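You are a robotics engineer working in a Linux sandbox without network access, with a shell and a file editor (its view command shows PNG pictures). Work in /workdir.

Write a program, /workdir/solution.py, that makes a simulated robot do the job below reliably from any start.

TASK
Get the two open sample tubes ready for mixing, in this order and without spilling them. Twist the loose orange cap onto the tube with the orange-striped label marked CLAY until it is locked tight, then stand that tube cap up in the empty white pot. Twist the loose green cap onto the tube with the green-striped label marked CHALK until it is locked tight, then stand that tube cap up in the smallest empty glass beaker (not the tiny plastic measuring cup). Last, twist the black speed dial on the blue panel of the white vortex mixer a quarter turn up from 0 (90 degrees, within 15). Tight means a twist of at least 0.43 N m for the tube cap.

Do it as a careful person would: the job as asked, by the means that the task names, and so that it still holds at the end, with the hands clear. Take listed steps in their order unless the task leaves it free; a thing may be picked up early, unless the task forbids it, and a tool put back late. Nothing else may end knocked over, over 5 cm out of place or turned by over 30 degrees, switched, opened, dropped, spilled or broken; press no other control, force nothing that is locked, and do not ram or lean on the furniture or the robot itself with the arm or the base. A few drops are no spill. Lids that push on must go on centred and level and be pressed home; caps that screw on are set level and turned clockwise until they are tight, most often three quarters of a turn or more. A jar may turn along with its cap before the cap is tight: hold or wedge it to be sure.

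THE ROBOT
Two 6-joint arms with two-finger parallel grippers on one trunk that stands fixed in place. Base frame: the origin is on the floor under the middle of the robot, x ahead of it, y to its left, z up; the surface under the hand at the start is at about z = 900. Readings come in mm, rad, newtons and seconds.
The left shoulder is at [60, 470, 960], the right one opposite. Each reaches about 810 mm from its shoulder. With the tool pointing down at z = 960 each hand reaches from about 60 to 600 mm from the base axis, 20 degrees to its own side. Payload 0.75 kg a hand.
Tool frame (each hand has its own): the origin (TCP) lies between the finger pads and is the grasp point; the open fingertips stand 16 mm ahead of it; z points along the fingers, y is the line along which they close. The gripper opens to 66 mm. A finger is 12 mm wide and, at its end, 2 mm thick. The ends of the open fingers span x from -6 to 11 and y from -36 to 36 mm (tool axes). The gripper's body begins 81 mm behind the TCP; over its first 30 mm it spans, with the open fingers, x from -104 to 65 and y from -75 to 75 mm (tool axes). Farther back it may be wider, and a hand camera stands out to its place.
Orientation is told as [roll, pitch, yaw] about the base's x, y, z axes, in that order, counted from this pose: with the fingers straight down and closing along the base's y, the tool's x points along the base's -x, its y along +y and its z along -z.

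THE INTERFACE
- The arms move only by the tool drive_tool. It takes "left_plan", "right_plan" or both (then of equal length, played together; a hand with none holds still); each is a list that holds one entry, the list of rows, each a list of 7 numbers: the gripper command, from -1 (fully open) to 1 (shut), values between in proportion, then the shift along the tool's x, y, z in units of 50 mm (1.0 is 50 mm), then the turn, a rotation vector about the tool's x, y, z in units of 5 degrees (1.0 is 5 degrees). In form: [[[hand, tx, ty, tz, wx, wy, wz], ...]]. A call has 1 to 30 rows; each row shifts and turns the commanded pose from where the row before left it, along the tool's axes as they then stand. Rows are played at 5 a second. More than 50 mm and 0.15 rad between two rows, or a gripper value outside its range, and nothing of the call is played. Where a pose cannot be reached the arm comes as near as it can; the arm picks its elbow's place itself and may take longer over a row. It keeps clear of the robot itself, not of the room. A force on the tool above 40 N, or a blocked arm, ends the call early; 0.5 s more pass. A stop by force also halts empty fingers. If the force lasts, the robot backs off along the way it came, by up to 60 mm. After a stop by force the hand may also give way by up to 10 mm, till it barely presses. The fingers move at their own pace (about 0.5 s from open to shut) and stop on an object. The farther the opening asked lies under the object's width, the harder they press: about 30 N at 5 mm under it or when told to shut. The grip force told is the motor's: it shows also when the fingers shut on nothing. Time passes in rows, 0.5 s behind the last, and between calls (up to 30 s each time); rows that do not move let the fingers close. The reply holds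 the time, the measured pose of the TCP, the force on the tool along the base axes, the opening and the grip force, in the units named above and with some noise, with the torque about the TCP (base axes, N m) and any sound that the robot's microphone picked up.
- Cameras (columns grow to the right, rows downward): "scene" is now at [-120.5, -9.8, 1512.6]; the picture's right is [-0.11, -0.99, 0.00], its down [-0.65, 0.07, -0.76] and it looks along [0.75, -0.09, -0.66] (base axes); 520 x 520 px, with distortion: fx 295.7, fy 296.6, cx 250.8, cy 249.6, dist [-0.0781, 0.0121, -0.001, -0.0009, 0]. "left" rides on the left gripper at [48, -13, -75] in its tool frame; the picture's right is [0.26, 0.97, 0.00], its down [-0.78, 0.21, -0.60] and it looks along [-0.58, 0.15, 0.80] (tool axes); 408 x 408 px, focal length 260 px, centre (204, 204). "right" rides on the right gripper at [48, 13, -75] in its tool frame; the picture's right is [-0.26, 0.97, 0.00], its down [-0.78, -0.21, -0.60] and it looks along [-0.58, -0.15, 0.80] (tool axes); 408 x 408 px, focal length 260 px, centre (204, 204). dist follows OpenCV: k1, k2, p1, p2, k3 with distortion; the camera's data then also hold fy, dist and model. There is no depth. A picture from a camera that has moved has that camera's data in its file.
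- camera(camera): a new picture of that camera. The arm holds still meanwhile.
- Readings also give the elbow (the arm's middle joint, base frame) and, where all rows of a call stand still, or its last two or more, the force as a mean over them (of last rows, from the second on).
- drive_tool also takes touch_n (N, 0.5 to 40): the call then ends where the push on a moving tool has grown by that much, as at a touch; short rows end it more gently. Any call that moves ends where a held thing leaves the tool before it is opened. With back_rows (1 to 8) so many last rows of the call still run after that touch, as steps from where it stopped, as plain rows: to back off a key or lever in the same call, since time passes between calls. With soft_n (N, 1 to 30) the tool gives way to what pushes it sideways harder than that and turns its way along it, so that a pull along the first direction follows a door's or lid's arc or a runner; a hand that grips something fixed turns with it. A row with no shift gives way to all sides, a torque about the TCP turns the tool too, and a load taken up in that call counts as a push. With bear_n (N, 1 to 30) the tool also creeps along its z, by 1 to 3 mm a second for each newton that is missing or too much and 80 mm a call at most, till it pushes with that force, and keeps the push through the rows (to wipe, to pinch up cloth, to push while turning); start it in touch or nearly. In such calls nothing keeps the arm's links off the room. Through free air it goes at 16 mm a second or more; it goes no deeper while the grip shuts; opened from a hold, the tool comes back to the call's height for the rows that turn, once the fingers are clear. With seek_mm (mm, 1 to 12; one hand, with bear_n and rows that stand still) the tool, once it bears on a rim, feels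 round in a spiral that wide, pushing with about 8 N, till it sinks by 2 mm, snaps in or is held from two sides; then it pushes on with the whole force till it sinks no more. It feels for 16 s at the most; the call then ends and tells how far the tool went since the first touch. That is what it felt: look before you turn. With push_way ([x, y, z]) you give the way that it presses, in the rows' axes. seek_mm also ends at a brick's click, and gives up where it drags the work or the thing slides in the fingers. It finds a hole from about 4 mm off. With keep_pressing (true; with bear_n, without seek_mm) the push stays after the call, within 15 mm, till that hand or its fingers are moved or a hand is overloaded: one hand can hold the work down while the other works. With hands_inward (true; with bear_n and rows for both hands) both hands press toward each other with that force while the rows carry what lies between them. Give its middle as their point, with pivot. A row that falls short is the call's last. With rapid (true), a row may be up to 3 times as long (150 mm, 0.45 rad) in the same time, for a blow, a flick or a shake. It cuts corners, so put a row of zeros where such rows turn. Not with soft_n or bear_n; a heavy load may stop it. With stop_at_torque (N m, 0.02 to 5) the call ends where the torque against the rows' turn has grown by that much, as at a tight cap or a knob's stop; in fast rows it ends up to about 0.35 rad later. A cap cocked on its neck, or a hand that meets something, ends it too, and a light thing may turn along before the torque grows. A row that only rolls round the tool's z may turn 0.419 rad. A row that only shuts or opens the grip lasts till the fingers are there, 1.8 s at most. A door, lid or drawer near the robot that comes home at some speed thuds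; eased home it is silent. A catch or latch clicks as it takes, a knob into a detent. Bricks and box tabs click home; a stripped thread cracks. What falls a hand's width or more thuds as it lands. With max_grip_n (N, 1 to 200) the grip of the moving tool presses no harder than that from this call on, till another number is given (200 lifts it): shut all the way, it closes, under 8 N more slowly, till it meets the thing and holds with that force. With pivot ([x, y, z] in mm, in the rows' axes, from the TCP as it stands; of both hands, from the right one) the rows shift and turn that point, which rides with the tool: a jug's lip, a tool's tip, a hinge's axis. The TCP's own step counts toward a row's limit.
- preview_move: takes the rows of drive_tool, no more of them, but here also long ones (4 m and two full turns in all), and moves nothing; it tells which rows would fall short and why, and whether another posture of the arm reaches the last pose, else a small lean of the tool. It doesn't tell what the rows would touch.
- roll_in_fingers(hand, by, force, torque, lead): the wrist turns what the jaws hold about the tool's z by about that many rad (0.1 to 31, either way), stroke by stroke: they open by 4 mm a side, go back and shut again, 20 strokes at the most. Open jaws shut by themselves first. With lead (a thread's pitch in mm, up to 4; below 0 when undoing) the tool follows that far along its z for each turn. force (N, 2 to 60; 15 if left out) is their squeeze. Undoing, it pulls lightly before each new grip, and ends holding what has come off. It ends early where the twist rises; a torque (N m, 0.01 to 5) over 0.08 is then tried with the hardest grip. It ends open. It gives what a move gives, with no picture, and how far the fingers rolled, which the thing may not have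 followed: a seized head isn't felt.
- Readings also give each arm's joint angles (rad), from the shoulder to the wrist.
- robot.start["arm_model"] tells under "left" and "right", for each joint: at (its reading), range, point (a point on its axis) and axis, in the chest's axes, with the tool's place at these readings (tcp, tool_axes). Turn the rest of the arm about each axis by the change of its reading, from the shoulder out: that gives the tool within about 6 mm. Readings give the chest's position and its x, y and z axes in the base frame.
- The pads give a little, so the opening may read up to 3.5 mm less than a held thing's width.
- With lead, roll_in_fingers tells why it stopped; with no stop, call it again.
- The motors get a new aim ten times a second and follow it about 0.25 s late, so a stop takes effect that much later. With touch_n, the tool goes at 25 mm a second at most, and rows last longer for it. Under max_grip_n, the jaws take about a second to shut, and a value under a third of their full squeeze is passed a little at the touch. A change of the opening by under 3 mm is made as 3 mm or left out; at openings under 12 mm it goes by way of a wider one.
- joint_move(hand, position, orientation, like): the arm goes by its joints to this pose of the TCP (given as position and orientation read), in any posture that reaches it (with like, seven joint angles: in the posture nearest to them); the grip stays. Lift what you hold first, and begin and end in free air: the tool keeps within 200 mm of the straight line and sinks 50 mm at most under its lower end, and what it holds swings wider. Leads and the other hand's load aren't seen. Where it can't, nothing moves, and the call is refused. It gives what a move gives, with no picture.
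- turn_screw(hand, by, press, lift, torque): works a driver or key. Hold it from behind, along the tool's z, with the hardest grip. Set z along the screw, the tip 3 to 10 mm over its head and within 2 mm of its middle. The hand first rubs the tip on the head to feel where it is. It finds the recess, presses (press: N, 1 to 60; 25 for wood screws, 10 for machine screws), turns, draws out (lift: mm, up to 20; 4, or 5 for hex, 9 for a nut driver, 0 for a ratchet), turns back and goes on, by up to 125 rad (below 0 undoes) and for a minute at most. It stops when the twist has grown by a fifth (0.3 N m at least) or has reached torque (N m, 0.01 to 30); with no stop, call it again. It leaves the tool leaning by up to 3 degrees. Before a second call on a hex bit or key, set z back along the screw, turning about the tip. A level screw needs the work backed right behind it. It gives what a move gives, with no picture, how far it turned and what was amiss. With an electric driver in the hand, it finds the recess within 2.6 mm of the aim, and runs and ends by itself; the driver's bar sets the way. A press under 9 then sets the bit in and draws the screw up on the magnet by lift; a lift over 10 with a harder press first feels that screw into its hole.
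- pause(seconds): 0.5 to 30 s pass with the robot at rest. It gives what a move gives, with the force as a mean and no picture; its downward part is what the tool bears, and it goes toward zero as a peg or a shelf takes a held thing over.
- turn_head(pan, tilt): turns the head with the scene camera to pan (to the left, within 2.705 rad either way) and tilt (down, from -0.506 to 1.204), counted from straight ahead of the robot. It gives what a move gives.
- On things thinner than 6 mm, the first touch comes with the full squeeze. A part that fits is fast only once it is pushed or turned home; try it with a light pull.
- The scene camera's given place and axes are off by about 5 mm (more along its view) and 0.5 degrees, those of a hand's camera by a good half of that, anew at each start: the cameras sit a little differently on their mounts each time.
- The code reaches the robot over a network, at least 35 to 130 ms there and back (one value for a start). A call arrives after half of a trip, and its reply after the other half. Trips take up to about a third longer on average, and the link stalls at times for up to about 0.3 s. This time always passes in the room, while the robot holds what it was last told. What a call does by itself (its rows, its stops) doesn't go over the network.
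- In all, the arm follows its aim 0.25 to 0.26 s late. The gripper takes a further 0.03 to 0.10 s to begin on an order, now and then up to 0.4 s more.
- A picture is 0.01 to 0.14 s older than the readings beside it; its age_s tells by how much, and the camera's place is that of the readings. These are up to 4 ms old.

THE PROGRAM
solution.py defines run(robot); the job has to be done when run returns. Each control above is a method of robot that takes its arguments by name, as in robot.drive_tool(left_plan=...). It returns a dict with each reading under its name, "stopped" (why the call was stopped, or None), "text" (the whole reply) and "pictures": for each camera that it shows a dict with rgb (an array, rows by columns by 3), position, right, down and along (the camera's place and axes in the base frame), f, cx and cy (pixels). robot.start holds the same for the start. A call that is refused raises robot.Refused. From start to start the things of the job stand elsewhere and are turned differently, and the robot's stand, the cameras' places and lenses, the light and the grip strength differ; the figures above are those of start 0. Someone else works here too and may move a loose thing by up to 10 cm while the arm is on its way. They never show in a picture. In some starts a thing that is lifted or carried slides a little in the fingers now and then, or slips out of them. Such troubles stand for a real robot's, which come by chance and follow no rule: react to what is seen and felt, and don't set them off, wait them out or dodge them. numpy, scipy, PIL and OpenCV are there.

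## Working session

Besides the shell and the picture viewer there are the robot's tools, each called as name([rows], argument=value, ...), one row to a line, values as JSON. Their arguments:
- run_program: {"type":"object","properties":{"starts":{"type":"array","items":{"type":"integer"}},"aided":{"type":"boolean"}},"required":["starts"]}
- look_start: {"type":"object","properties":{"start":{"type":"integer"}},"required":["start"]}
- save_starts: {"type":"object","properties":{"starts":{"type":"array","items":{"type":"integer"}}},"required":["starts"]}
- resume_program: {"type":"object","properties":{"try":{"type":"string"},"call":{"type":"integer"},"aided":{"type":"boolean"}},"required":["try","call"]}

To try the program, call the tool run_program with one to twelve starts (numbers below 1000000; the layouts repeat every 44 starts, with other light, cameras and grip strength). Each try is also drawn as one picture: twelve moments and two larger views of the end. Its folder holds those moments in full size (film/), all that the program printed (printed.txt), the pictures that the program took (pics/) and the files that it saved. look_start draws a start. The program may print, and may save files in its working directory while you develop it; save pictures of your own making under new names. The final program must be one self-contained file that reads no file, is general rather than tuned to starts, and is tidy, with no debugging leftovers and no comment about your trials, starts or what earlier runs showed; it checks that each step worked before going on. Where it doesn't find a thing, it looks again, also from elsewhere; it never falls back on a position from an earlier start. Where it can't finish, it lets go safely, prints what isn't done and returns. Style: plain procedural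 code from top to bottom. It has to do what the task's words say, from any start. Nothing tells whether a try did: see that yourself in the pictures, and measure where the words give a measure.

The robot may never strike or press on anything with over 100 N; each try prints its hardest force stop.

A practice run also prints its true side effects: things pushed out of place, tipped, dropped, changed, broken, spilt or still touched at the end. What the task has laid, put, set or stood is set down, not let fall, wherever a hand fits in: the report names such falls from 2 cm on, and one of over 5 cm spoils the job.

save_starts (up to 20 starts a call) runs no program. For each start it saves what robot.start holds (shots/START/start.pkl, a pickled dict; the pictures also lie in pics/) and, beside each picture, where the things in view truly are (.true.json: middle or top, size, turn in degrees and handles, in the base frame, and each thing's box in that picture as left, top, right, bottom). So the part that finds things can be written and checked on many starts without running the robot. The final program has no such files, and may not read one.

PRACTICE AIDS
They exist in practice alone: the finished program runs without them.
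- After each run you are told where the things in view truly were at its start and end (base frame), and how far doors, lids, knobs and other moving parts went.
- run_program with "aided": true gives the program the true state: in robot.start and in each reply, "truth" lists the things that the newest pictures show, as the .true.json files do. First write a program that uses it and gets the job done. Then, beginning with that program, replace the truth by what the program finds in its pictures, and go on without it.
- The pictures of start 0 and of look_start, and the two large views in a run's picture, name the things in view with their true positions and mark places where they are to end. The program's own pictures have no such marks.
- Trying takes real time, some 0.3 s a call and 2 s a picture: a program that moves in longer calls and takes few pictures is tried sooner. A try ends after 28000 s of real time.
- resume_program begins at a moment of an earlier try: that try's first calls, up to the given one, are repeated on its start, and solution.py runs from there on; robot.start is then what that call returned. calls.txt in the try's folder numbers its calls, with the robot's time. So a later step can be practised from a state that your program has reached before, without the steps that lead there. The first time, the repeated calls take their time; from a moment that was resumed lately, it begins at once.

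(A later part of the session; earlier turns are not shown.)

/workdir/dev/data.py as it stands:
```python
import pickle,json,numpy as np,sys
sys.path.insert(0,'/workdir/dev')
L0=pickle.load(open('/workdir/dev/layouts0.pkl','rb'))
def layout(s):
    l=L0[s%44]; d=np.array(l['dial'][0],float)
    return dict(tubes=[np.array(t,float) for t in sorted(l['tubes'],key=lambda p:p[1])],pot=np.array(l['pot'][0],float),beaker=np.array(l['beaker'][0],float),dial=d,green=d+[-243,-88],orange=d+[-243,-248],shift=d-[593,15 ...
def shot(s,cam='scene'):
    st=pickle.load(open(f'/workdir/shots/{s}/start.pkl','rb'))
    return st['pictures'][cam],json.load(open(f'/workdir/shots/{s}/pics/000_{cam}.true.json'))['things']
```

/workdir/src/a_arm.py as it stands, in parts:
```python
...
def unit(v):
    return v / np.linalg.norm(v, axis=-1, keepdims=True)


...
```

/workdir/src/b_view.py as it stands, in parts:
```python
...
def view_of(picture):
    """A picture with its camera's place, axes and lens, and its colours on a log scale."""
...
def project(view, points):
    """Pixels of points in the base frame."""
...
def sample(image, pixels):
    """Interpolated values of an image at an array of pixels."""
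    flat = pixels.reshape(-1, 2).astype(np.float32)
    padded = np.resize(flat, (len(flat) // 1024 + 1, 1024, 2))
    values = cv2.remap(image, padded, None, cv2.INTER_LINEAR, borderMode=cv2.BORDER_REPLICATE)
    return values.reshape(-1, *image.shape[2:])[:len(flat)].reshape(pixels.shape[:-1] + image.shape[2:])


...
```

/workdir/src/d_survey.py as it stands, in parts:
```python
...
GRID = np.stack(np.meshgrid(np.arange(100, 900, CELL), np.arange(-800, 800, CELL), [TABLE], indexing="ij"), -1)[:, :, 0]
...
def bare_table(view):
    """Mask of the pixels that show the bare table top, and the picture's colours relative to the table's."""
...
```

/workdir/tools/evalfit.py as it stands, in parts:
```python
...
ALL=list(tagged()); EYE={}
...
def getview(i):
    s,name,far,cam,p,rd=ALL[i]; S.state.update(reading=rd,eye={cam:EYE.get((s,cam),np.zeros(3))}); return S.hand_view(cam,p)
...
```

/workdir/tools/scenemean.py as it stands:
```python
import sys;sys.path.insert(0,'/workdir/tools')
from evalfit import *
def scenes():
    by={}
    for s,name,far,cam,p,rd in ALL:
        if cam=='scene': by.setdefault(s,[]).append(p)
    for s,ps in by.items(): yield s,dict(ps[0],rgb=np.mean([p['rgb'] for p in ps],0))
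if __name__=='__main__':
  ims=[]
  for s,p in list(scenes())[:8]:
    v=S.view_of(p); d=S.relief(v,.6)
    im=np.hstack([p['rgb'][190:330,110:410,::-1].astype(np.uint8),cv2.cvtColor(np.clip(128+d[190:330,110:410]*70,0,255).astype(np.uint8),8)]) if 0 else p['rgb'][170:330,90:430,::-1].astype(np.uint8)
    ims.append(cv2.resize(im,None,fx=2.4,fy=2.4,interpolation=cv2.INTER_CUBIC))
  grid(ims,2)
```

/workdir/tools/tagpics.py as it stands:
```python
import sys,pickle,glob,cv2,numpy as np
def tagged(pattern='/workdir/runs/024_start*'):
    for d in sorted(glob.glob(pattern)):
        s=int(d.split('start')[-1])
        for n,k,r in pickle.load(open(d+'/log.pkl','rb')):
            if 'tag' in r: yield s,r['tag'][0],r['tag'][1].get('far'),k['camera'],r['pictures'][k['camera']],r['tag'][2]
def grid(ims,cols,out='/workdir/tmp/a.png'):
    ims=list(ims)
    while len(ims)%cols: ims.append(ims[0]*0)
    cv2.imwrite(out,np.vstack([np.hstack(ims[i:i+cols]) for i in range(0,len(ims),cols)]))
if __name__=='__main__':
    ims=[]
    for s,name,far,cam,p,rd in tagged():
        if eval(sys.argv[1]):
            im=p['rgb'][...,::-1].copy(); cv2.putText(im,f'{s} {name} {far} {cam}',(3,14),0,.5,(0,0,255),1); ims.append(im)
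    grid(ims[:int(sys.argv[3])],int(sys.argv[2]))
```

```bash
cd /workdir; cat > tools/showbad.py <<'E'
import sys;sys.path.insert(0,'/workdir/tools')
from scenemean import *
from data import shot
SC=dict(scenes()); ims=[]
for s in map(int,sys.argv[1:]):
    p=SC[s] if s in SC else shot(s)[0]; v=S.view_of(p); bare,t=S.bare_table(v); l=layout(s)
    im=p['rgb'][...,::-1].astype(np.uint8).copy(); im[bare<.5]=im[bare<.5]*[.85,.85,1]
    c=S.project(v,np.array([560,0,900.])).astype(int); k=2
    im=cv2.resize(im[c[1]-60:c[1]+80,c[0]-130:c[0]+130],None,fx=k,fy=k,interpolation=cv2.INTER_CUBIC)
    for q in l['tubes']+[l['pot'],l['beaker']]: cv2.circle(im,tuple(((S.project(v,np.r_[q,900])-c+[130,60])*k).astype(int).tolist()),2,(255,0,255),-1)
    cv2.putText(im,str(s),(3,14),0,.5,(0,0,255),1); ims.append(im)
grid(ims,3)
E
python tools/showbad.py 23 39 96 110 52 62 66 78 84 118 122 76
```

```text
(no output)
```

View /workdir/tmp/a.png

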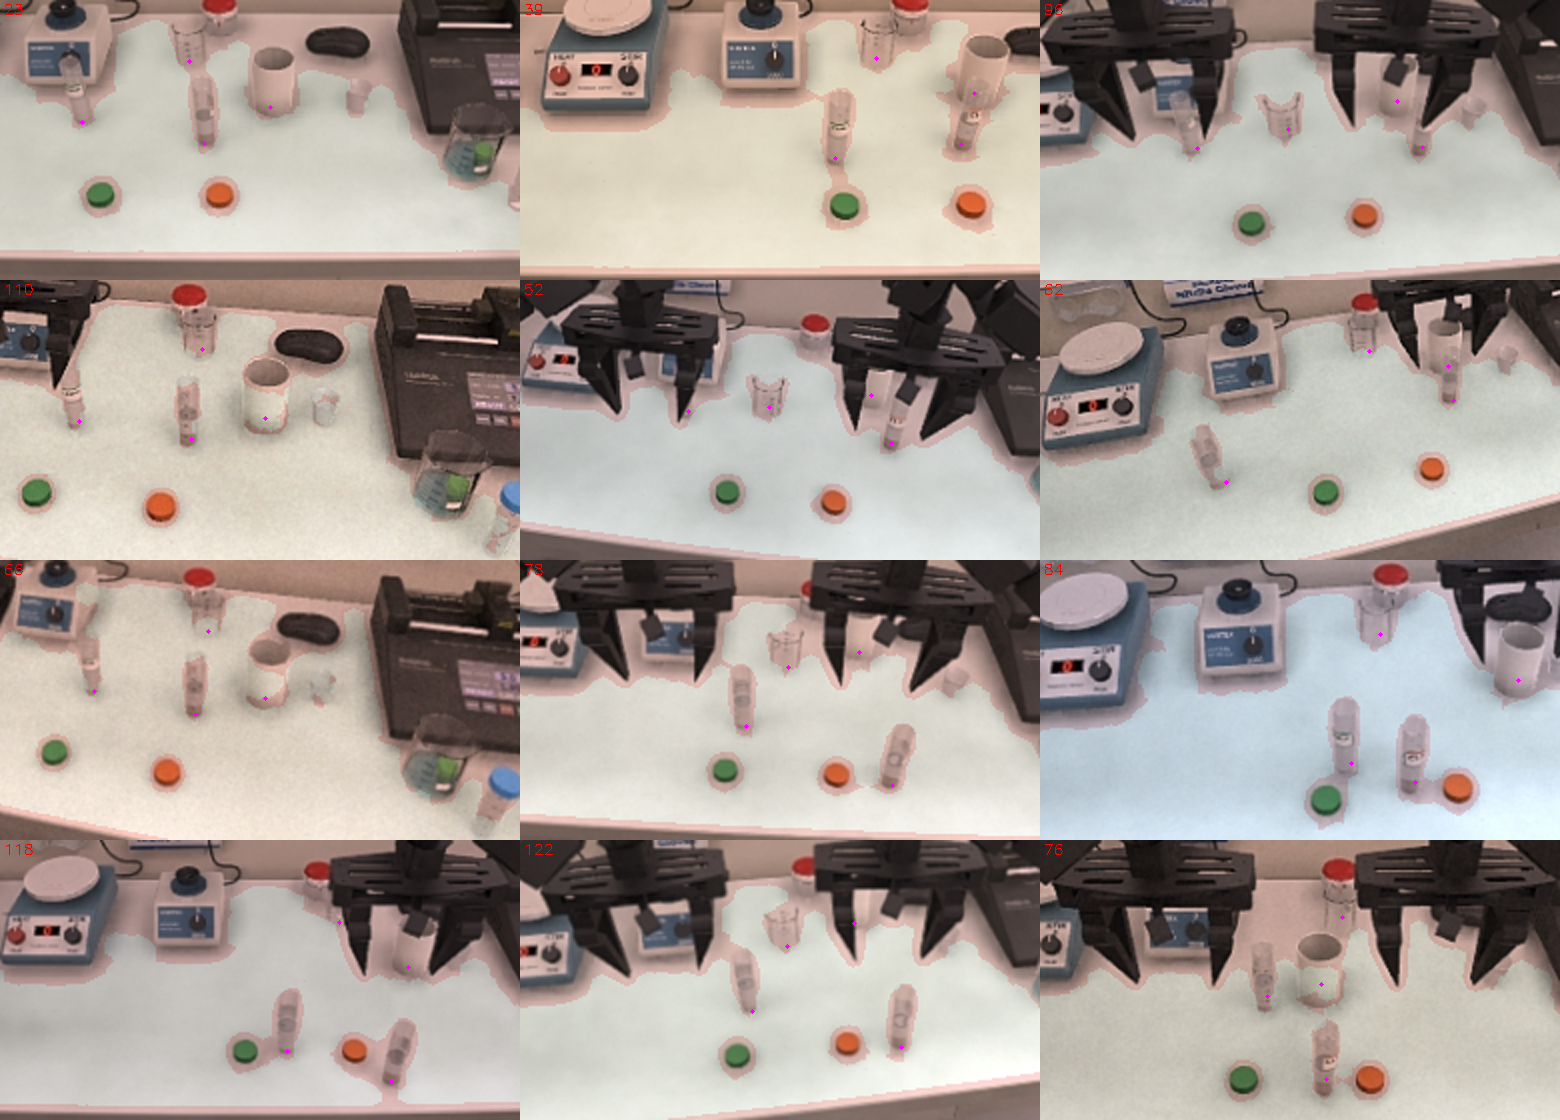

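```bash
cd /workdir; cat exp/e2.py | head -60; echo ------; cat exp/e4.py; cat dev/harness.py dev/mock.py; ls runs | tr '\n' ' '; ls runs/012_start12/pics | tail -8; cat runs/012_start12/printed.txt | tail -12 | cut -c1-220
```

```text
def init(robot):
    robot=Log(robot); state.update(robot=robot,reading=robot.start,way={h:np.zeros(6) for h in HANDS},grip={h:(-1.0 if robot.start[h+'_finger_gap']>60 else 1.0) for h in HANDS}); return robot
def show(h,tag=''):
    r=state['reading']; print(tag,round(r['clock'],1),h[0],r[h+'_position'],r[h+'_orientation'],r[h+'_ft_force'],r[h+'_ft_torque'],r[h+'_finger_gap'],r[h+'_finger_force'],r['stopped'] or '')
def tr(name,near):
    T=[t for t in state['reading']['truth'] if t['name']==name]
    if not T: return dict(centre=[0,0,0],yaw=0,tilt=0)
    return min(T,key=lambda t:np.linalg.norm(np.array(t['centre'][:2])-near[:2]))
def ts(t): return f"{t['centre']} yaw {t['yaw']} tilt {t['tilt']}"
def extra(r):
    return [l for l in r['text'].split('\n') if not l.startswith(('left_','right_','chest','head','clock'))]
def st(tag,C='left',H='right',tube=np.array([351,158,955.])):
    r=state['reading']; c,t=tr('tube cap',tube),tr('sample tube',tube); print(tag,round(r['clock'],1),r[C+'_position'],'F',r[C+'_ft_force'][2],'T',r[C+'_ft_torque'][2],r[H+'_ft_torque'][2],'gap',r[C+'_finger_gap'],'q7',r[C+'_joint angles'][6],'|',[int(v) for v in c['centre']],c['yaw'],c['tilt'],[int(v) for v in t['centre']],t['yaw'],t['tilt'],*[e[:250] for e in extra(r) if 'joints allow' not in e])
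def run(robot):
    robot=init(robot); state['grip']={'left':1.0,'right':1.0}
    try:
        C,H='left','right'
        call('camera',camera=C); call('pause',seconds=.5); st('start')
        set_grip(C,48); st('open')
        call('drive_tool',left_plan=[[[state['grip'][C],0,0,0,0,0,-4.5]]*11]); st('back')
        set_grip(C,0); st('shut')
        for k in range(16):
            r=call('drive_tool',left_plan=[[[1,0,0,0,0,0,1.0]]*3],bear_n=4,stop_at_torque=0.7); st('tw%d'%k)
            if r['stopped']: break
        call('pause',seconds=1); st('pause')
        call('camera',camera=H);call('camera',camera=C)
        r=call('roll_in_fingers',hand=C,by=3,force=30,torque=0.55,lead=3); st('roll')
    finally: robot.save()
------
def init(robot):
    robot=Log(robot); state.update(robot=robot,reading=robot.start,way={h:np.zeros(6) for h in HANDS},grip={h:(-1.0 if robot.start[h+'_finger_gap']>60 else 1.0) for h in HANDS}); return robot
def show(h,tag=''):
    r=state['reading']; print(tag,round(r['clock'],1),h[0],r[h+'_position'],r[h+'_orientation'],r[h+'_ft_force'],r[h+'_ft_torque'],r[h+'_finger_gap'],r[h+'_finger_force'],r['stopped'] or '')
def tr(name,near):
    T=[t for t in state['reading']['truth'] if t['name']==name]
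    if not T: return dict(centre=[0,0,0],yaw=0,tilt=0)
    return min(T,key=lambda t:np.linalg.norm(np.array(t['centre'][:2])-near[:2]))
def ts(t): return f"{t['centre']} yaw {t['yaw']} tilt {t['tilt']}"
def extra(r):
    return [l for l in r['text'].split('\n') if not l.startswith(('left_','right_','chest','head','clock'))]
def st(tag,C='left',H='right',tube=np.array([351,158,955.])):
    r=state['reading']; c,t=tr('tube cap',tube),tr('sample tube',tube); print(tag,round(r['clock'],1),r[C+'_position'],'F',r[C+'_ft_force'][2],'T',r[C+'_ft_torque'][2],r[H+'_ft_torque'][2],'gap',r[C+'_finger_gap'],'q7',r[C+'_joint angles'][6],'|',[int(v) for v in c['centre']],c['yaw'],c['tilt'],[int(v) for v in t['centre']],t['yaw'],t['tilt'],*[e[:250] for e in extra(r) if 'joints allow' not in e])
def look(C='left'):
    call('camera',camera=C); call('pause',seconds=.5)
    tube=np.array([351,158,955.]); return tr('tube cap',tube),tr('sample tube',tube)
def s2(tag):
    r=state['reading']; tube=np.array([351,158,955.]); c,t=tr('tube cap',tube),tr('sample tube',tube)
    print(tag,'T %.2f %.2f'%(r['left_ft_torque'][2],r['right_ft_torque'][2]),'F',r['left_ft_force'][2],r['right_ft_force'][2],'g',r['left_finger_gap'],r['right_finger_gap'],'rel',int((c['yaw']-t['yaw'])%360),'tube',[int(v) for v in t['centre']],int(t['yaw']),t['tilt'],[e[:60] for e in extra(r) if 'joints allow' not in e] or '')
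def run(robot):
    robot=init(robot); state['grip']={'left':1.0,'right':1.0}
    try:
        C,H='left','right'
        for h in HANDS: slacken(h)
        for name,zh,deep,opt in (('plain',968,0,{}),('deep10',968,10,{}),('deep18',968,18,{}),('deep28',968,28,{}),('push15',968,0,dict(bear_n=15)),('deep18push12',968,18,dict(bear_n=12))):
            set_grip(C,66); p,A=pose(C); move(C,at_height(p,1060),A)
            set_grip(H,66); c,t=look()
            tube=np.array(t['centre']); 
            B=tool_axes(outward(H,tube),0.08); g=at_height(tube,zh)+[11,-5,0]+B[:,2]*deep
            move(H,g,B,within=1,step=10); set_grip(H,0,max_grip_n=200); c,t=look(); call('camera',camera=H)
            A=tool_axes(outward(C,tube),np.pi/2,1.0)
            move(C,at_height(c['centre'],1060)+[-3,3,0],A); move(C,at_height(c['centre'],1016)+[-3,3,0],A,within=1); call('camera',camera=C)
            set_grip(C,0,max_grip_n=200); look()
            call('drive_tool',left_plan=[[[1,0,0,0,0,0,-1]]*5],bear_n=15); 
            call('drive_tool',left_plan=[[[1,0,0,-.1,0,0,0]]]); set_grip(C,66); set_grip(H,66);set_grip(H,0,max_grip_n=22); set_grip(C,0,max_grip_n=22); s2(name); print(state['reading']['left_finger_force'],state['reading']['right_finger_force'])
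            t=tr('sample tube',tube)
            for k in range(7):
                y0=tr('tube cap',tube)['yaw']
                r=call('drive_tool',left_plan=[[[1,0,0,0,0,0,0.4]]*(8 if k==0 else 4)],**opt); 
                if k>1: s2('  %d'%((y0-tr('tube cap',tube)['yaw'])%360))
                if r['stopped'] or (t['yaw']-tr('sample tube',tube)['yaw']+90)%360>100: break
    finally: robot.save()
import pickle, numpy as np
np.set_printoptions(suppress=True,linewidth=170,precision=2)
class Log:
    def __init__(s,robot): s.r=robot; s.log=[('start',{},robot.start)]; s.start=robot.start; s.Refused=robot.Refused
    def __getattr__(s,n):
        def f(**k):
            r=getattr(s.r,n)(**k); s.log.append((n,k,r)); return r
        return f
    def save(s): pickle.dump(s.log,open('log.pkl','wb'))
import sys,pickle,runpy,copy,numpy as np
from scipy.spatial.transform import Rotation as Rot
class Refused(Exception): pass
class Mock:
    Refused=Refused
    def __init__(s,G,start):
        s.G=G; s.start=pickle.load(open(f'/workdir/shots/{start}/start.pkl','rb')); s.r=dict(s.start); s.t=0
        s.r['truth']=[dict(name=n,centre=c,yaw=0,tilt=0) for n,c in (('tube cap',[350,70,1021]),('sample tube',[359,153,955]))]
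        s.q={};s.cmd={}
        for h in('left','right'):
            q=np.delete(s.r[h+'_joint angles'],2); s.q[h]=q*[-1,1,1,-1,1,-1] if h=='left' else q
            s.cmd[h]=G['forward'](h,s.q[h]-G['give'](s.q[h])[0])[:2]
    def setq(s,h):
        qc=s.G['inverse'](h,*s.cmd[h],s.q[h])
        if qc is None: print('MOCK: unreachable command',h,s.cmd[h][0]); return
        sag,drag=s.G['give'](qc); s.q[h]=np.clip(s.q[h],qc+sag-drag,qc+sag+drag)
    def reply(s):
        r=dict(s.r); r['clock']=s.t; r['stopped']=None; r['text']=''
        for h,q in s.q.items():
            p,R,_=s.G['forward'](h,q); r[h+'_position']=p.round(1).tolist(); r[h+'_orientation']=Rot.from_matrix(R@np.diag([-1.,1,-1])).as_euler('xyz').round(3).tolist()
            r[h+'_joint angles']=np.insert(q*[-1,1,1,-1,1,-1] if h=='left' else q,2,0).tolist()
        return r
    def drive_tool(s,left_plan=None,right_plan=None,**k):
        for h,pl in(('left',left_plan),('right',right_plan)):
            if pl:
                assert 1<=len(pl[0])<=30
                for row in pl[0]:
                    assert np.linalg.norm(row[1:4])<=1 and np.radians(5*np.linalg.norm(row[4:]))<=(0.15 if any(row[1:6]) else .419),row
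                    p,R=s.cmd[h]; s.cmd[h]=(p+R@np.array(row[1:4])*50,R@Rot.from_rotvec(np.radians(np.array(row[4:])*5)).as_matrix()); s.setq(h); s.t+=.2
                    s.r[h+'_finger_gap']=33*(1-row[0])
        s.t+=.5; return s.reply()
    def joint_move(s,hand,position,orientation,like=None):
        s.cmd[hand]=(np.array(position),Rot.from_euler('xyz',orientation).as_matrix()@np.diag([-1.,1,-1]))
        q=np.delete(like,2); s.q[hand]=q*[-1,1,1,-1,1,-1] if hand=='left' else q; s.setq(hand); s.t+=2; return s.reply()
    def __getattr__(s,n): return lambda **k:s.reply()
if __name__=='__main__':
    import os; os.makedirs(f'/workdir/tmp/x_start{sys.argv[1]}',exist_ok=True); os.chdir(f'/workdir/tmp/x_start{sys.argv[1]}'); sys.path.insert(0,'/workdir'); import solution
    solution.run(Mock(vars(solution),int(sys.argv[1])))
002_start1 005_start0 006_start0 007_start0 008_start1 008_start2 008_start3 009_start1 009_start2 010_start12 011_start12 012_start12 013_start12 014_start12 015_start12 016_start12 017_start12 018_start12 024_start10 024_start13 024_start15 024_start2 024_start22 024_start23 024_start29 024_start30 024_start35 024_start39 024_start43 024_start6 055_left.json
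055_left.png
063_left.json
063_left.png
071_right.json
071_right.png
072_left.json
072_left.png
 34.8 r [358.5, 153.7, 961.1] [-0.004, -1.307, 1.131] [-9.5, -19.0, 2.4] [0.39, -0.13, -0.03] 24.0 30.0 
[349.0, 157.0, 956.0] yaw -126.0 tilt 1
 38.4 l [359.8, 152.4, 1071.0] [-0.002, 0.0, 0.686] [-10.7, 13.7, -8.2] [-0.33, -0.35, -0.02] 34.5 30.0 
 40.4 l [358.9, 152.6, 1039.5] [0.003, 0.002, 0.684] [13.6, -16.0, 5.5] [0.27, 0.29, 0.05] 34.5 30.1 
[358.0, 150.0, 1028.0] yaw 4.0 tilt 2 [350.0, 157.0, 956.0] yaw -126.0 tilt 1
 45.5 l [350.1, 159.2, 1033.2] [-0.003, 0.002, 0.681] [-10.2, 10.2, -6.0] [-0.15, -0.04, 0.0] 34.5 29.7 
[349.0, 156.0, 1022.0] yaw 4.0 tilt 2 [350.0, 158.0, 956.0] yaw -126.0 tilt 1
 50.4 l [351.2, 161.6, 1032.2] [0.002, 0.0, 0.684] [1.3, -0.5, -7.8] [-0.33, -0.3, 0.04] 34.5 30.4 
[350.0, 158.0, 1021.0] yaw 4.0 tilt 2 [351.0, 158.0, 955.0] yaw -126.0 tilt 1
 55.3 l [353.0, 161.3, 1033.0] [-0.002, 0.002, 0.686] [3.5, -5.0, -4.3] [-0.15, -0.12, 0.02] 34.5 30.1 
CALL 65
[352.0, 158.0, 1022.0] yaw 4.0 tilt 2 [351.0, 158.0, 955.0] yaw -126.0 tilt 1
```

```bash
cd /workdir; ls runs/012_start12/pics/*right.png runs/013_start12/pics/*right.png runs/014_start12/pics/*right.png; python - <<'E'
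import cv2,glob,numpy as np,sys
sys.path.insert(0,'tools')
from tagpics import grid
f=sorted(glob.glob('runs/012_start12/pics/*right.png'))[-4:]+sorted(glob.glob('runs/013_start12/pics/*right.png'))[-1:]+['runs/012_start12/pics/072_left.png']
grid([cv2.resize(cv2.imread(x),None,fx=1.3,fy=1.3,interpolation=cv2.INTER_CUBIC) for x in f],3); print(f)
E
```

```text
runs/012_start12/pics/000_right.png
runs/012_start12/pics/034_right.png
runs/012_start12/pics/036_right.png
runs/012_start12/pics/038_right.png
runs/012_start12/pics/045_right.png
runs/012_start12/pics/071_right.png
runs/013_start12/pics/082_right.png
runs/013_start12/pics/099_right.png
runs/014_start12/pics/122_right.png
['runs/012_start12/pics/036_right.png', 'runs/012_start12/pics/038_right.png', 'runs/012_start12/pics/045_right.png', 'runs/012_start12/pics/071_right.png', 'runs/013_start12/pics/099_right.png', 'runs/012_start12/pics/072_left.png']
```

View /workdir/tmp/a.png

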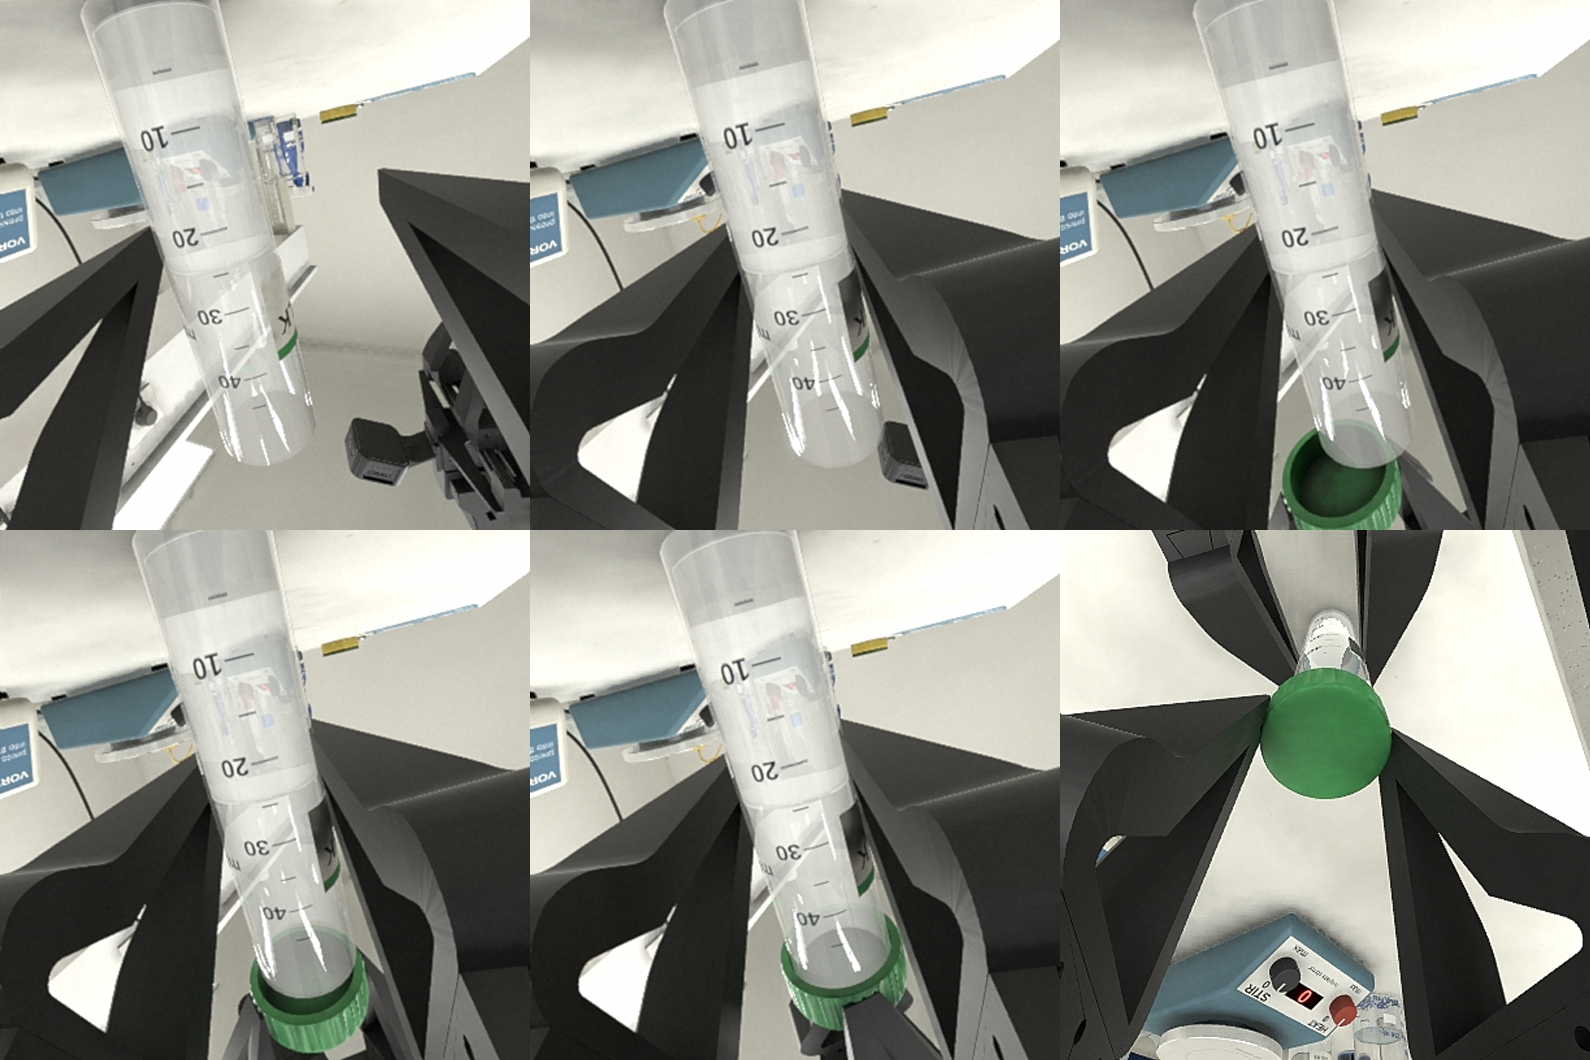

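```bash
cd /workdir; ls runs/007_start0/pics/*.png | tr '\n' ' '; python - <<'E'
import sys;sys.path.insert(0,'/workdir/tools')
from evalfit import *
ims=[]
for i,(s,name,far,cam,p,rd) in enumerate(ALL):
    if name!='dial': continue
    v=getview(i); D=np.r_[layout(s)['dial'],953]; ax=S.unit(np.array([.81,0,-.59])); up=np.cross(ax,[0,1,0])
    u=np.arange(-45,75,.3)[::-1]; w=np.arange(-50,50,.3)[::-1]
    P=D+ax*8.6+u[None,:,None]*np.array([0,1,0])+w[:,None,None]*up
    im=S.sample(p['rgb'][...,::-1].copy(),S.project(v,P)); cv2.putText(im,str(s),(3,14),0,.5,(0,0,255),1); im[::10,249]=(0,255,0); im[166,::10]=(0,255,0); ims.append(im)
grid(ims[:8],4); print(up)
E
```

```text
runs/007_start0/pics/000_left.png runs/007_start0/pics/000_right.png runs/007_start0/pics/000_scene.png runs/007_start0/pics/003_scene.png runs/007_start0/pics/007_right.png runs/007_start0/pics/011_right.png runs/007_start0/pics/013_right.png runs/007_start0/pics/015_right.png runs/007_start0/pics/021_right.png runs/007_start0/pics/027_right.png runs/007_start0/pics/032_right.png runs/007_start0/pics/037_right.png runs/007_start0/pics/041_right.png runs/007_start0/pics/045_right.png runs/007_start0/pics/049_right.png runs/007_start0/pics/053_right.png runs/007_start0/pics/058_right.png runs/007_start0/pics/067_right.png runs/007_start0/pics/071_right.png runs/007_start0/pics/075_right.png runs/007_start0/pics/079_right.png runs/007_start0/pics/083_right.png runs/007_start0/pics/091_right.png runs/007_start0/pics/097_right.png runs/007_start0/pics/100_right.png runs/007_start0/pics/106_right.png runs/007_start0/pics/109_right.png runs/007_start0/pics/113_right.png runs/007_start0/pics/125_left.png runs/007_start0/pics/130_left.png runs/007_start0/pics/136_left.png runs/007_start0/pics/139_left.png runs/007_start0/pics/145_left.png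 runs/007_start0/pics/151_left.png runs/007_start0/pics/155_left.png runs/007_start0/pics/159_left.png runs/007_start0/pics/164_left.png runs/007_start0/pics/169_left.png runs/007_start0/pics/174_left.png runs/007_start0/pics/180_left.png runs/007_start0/pics/183_left.png runs/007_start0/pics/190_left.png runs/007_start0/pics/192_left.png runs/007_start0/pics/195_left.png runs/007_start0/pics/201_left.png runs/007_start0/pics/204_left.png runs/007_start0/pics/213_left.png runs/007_start0/pics/218_left.png runs/007_start0/pics/221_left.png runs/007_start0/pics/229_left.png runs/007_start0/pics/231_left.png runs/007_start0/pics/234_left.png runs/007_start0/pics/243_left.png runs/007_start0/pics/245_left.png runs/007_start0/pics/248_left.png [ 0.6 -0.   0.8]
```

View /workdir/tmp/a.png

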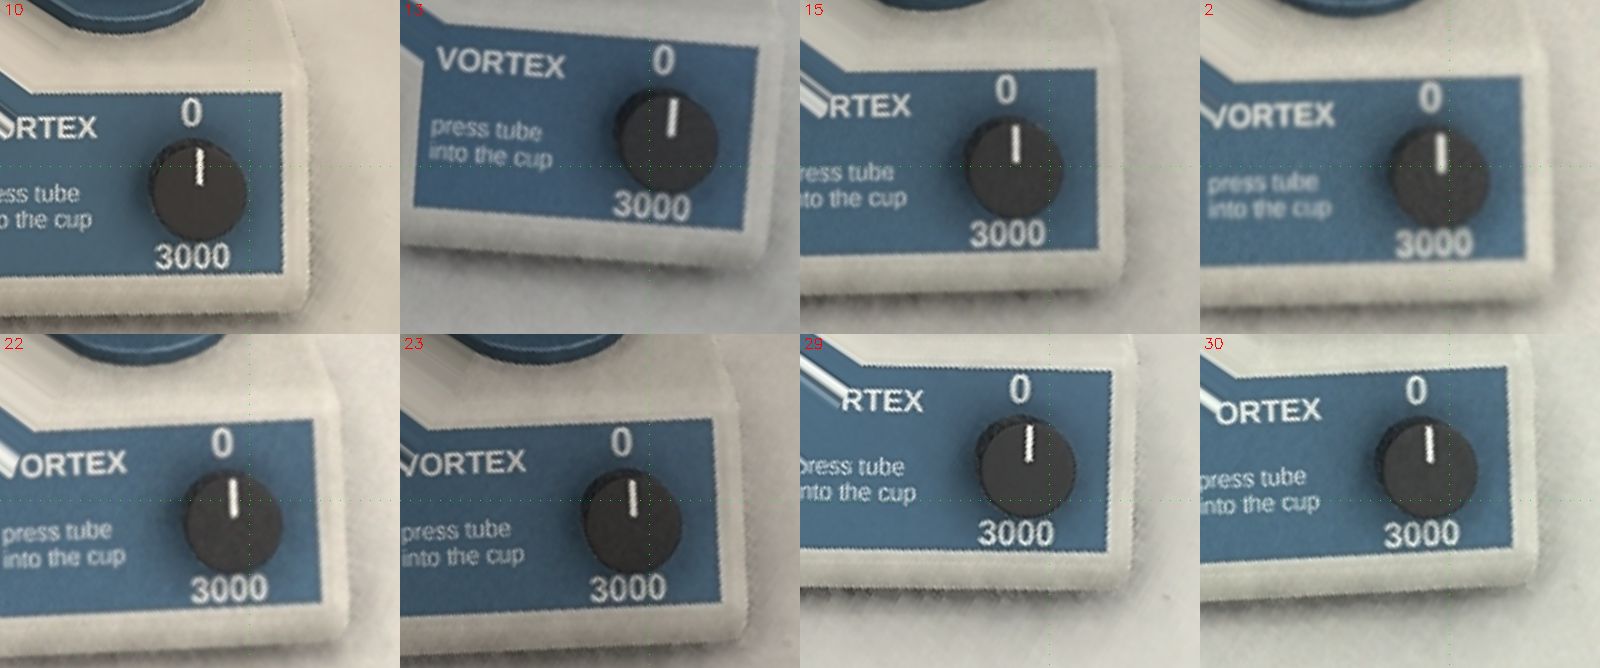

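```bash
cd /workdir; python - <<'E'
import sys;sys.path.insert(0,'/workdir/tools')
from scenemean import *
np.set_printoptions(precision=2)
def white(v):
    g=v['grey'][v['open']>0]; lo,hi=np.percentile(g,[70,95]); return np.median(v['colours'][(v['grey']>=lo)&(v['grey']<=hi)],0)
ax=S.unit(np.array([.81,0,-.59])); up=np.cross(ax,[0,1,0])
out={}
for s,p in scenes():
    v=S.view_of(p); t=v['colours']-white(v); l=layout(s)
    for n,f in (('orange',lambda c:c[...,0]-c[...,2]),('green',lambda c:c[...,1]-c[...,0])):
        P=np.r_[l[n],912]+np.array([[x,y,0] for x in range(-15,16,3) for y in range(-12,13,3)]); c=S.sample(t,S.project(v,P)); out.setdefault('scene '+n,[]).append(np.median(c[np.argsort(-f(c))[:25]],0))
    P=np.r_[l['dial'],953]+ax*8+np.array([[0,y,0]+up*z for y in range(20,70,4) for z in range(-25,26,4)]); c=S.sample(t,S.project(v,P)); out.setdefault('scene blue',[]).append(np.median(c[np.argsort(c[:,0]-c[:,2])[:80]],0))
    P=np.r_[l['dial'],953]+np.array([[0,y,0]+up*z for y in range(-15,16,3) for z in range(-15,16,3)]); c=S.sample(t,S.project(v,P)); out.setdefault('scene knob',[]).append(np.median(c[np.argsort(c[:,2])[:15]],0))
    out.setdefault('scene table',[]).append(np.median(S.sample(t,S.project(v,S.GRID[50:100,100:220].reshape(-1,3))),0))
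for i,(s,name,far,cam,p,rd) in enumerate(ALL):
    if name in('orange','green'):
        v=getview(i); t=v['colours']-white(v); out.setdefault('hand '+name,[]).append(S.sample(t,S.project(v,np.r_[layout(s)[name],912][None]+[[0,0,0],[-4,3,0],[4,-3,0]])).min(0))
    if name=='dial':
        v=getview(i); t=v['colours']-white(v); D=np.r_[layout(s)['dial'],953]
        c=S.sample(t,S.project(v,D+ax*8+np.array([[0,y,0]+up*z for y in range(25,50,4) for z in range(-15,16,4)]))); out.setdefault('hand blue',[]).append(np.median(c,0))
        c=S.sample(t,S.project(v,D+np.array([[0,y,0]+up*z for y in range(-10,20,2) for z in range(-15,16,2)]))); out.setdefault('hand knob',[]).append(np.median(c[np.argsort(c[:,2])[:60]],0))
for k,a in out.items(): a=np.array(a); f=np.c_[a.mean(1),a[:,0]-a[:,1],a[:,2]-a[:,1]]; print(k,'grey,R-G,B-G',f.mean(0),f.min(0),f.max(0))
E
```

```text
scene orange grey,R-G,B-G [-0.56  0.56 -0.51] [-0.59  0.55 -0.55] [-0.54  0.58 -0.47]
scene green grey,R-G,B-G [-0.63 -0.57 -0.42] [-0.65 -0.59 -0.44] [-0.6  -0.55 -0.41]
scene blue grey,R-G,B-G [-0.68 -0.27  0.18] [-0.72 -0.29  0.17] [-0.6  -0.25  0.2 ]
scene knob grey,R-G,B-G [-1.17 -0.03  0.05] [-1.28 -0.09  0.03] [-1.12 -0.01  0.08]
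scene table grey,R-G,B-G [-0.02  0.   -0.01] [-0.05 -0.   -0.02] [-0.01  0.01 -0.  ]
hand blue grey,R-G,B-G [-0.75 -0.28  0.2 ] [-0.82 -0.29  0.19] [-0.67 -0.27  0.21]
hand knob grey,R-G,B-G [-1.16 -0.01  0.04] [-1.22 -0.02  0.03] [-1.08 -0.01  0.05]
hand orange grey,R-G,B-G [-0.71  0.6  -0.58] [-0.81  0.57 -0.65] [-0.63  0.61 -0.52]
hand green grey,R-G,B-G [-0.77 -0.57 -0.43] [-0.91 -0.62 -0.45] [-0.66 -0.42 -0.32]
```

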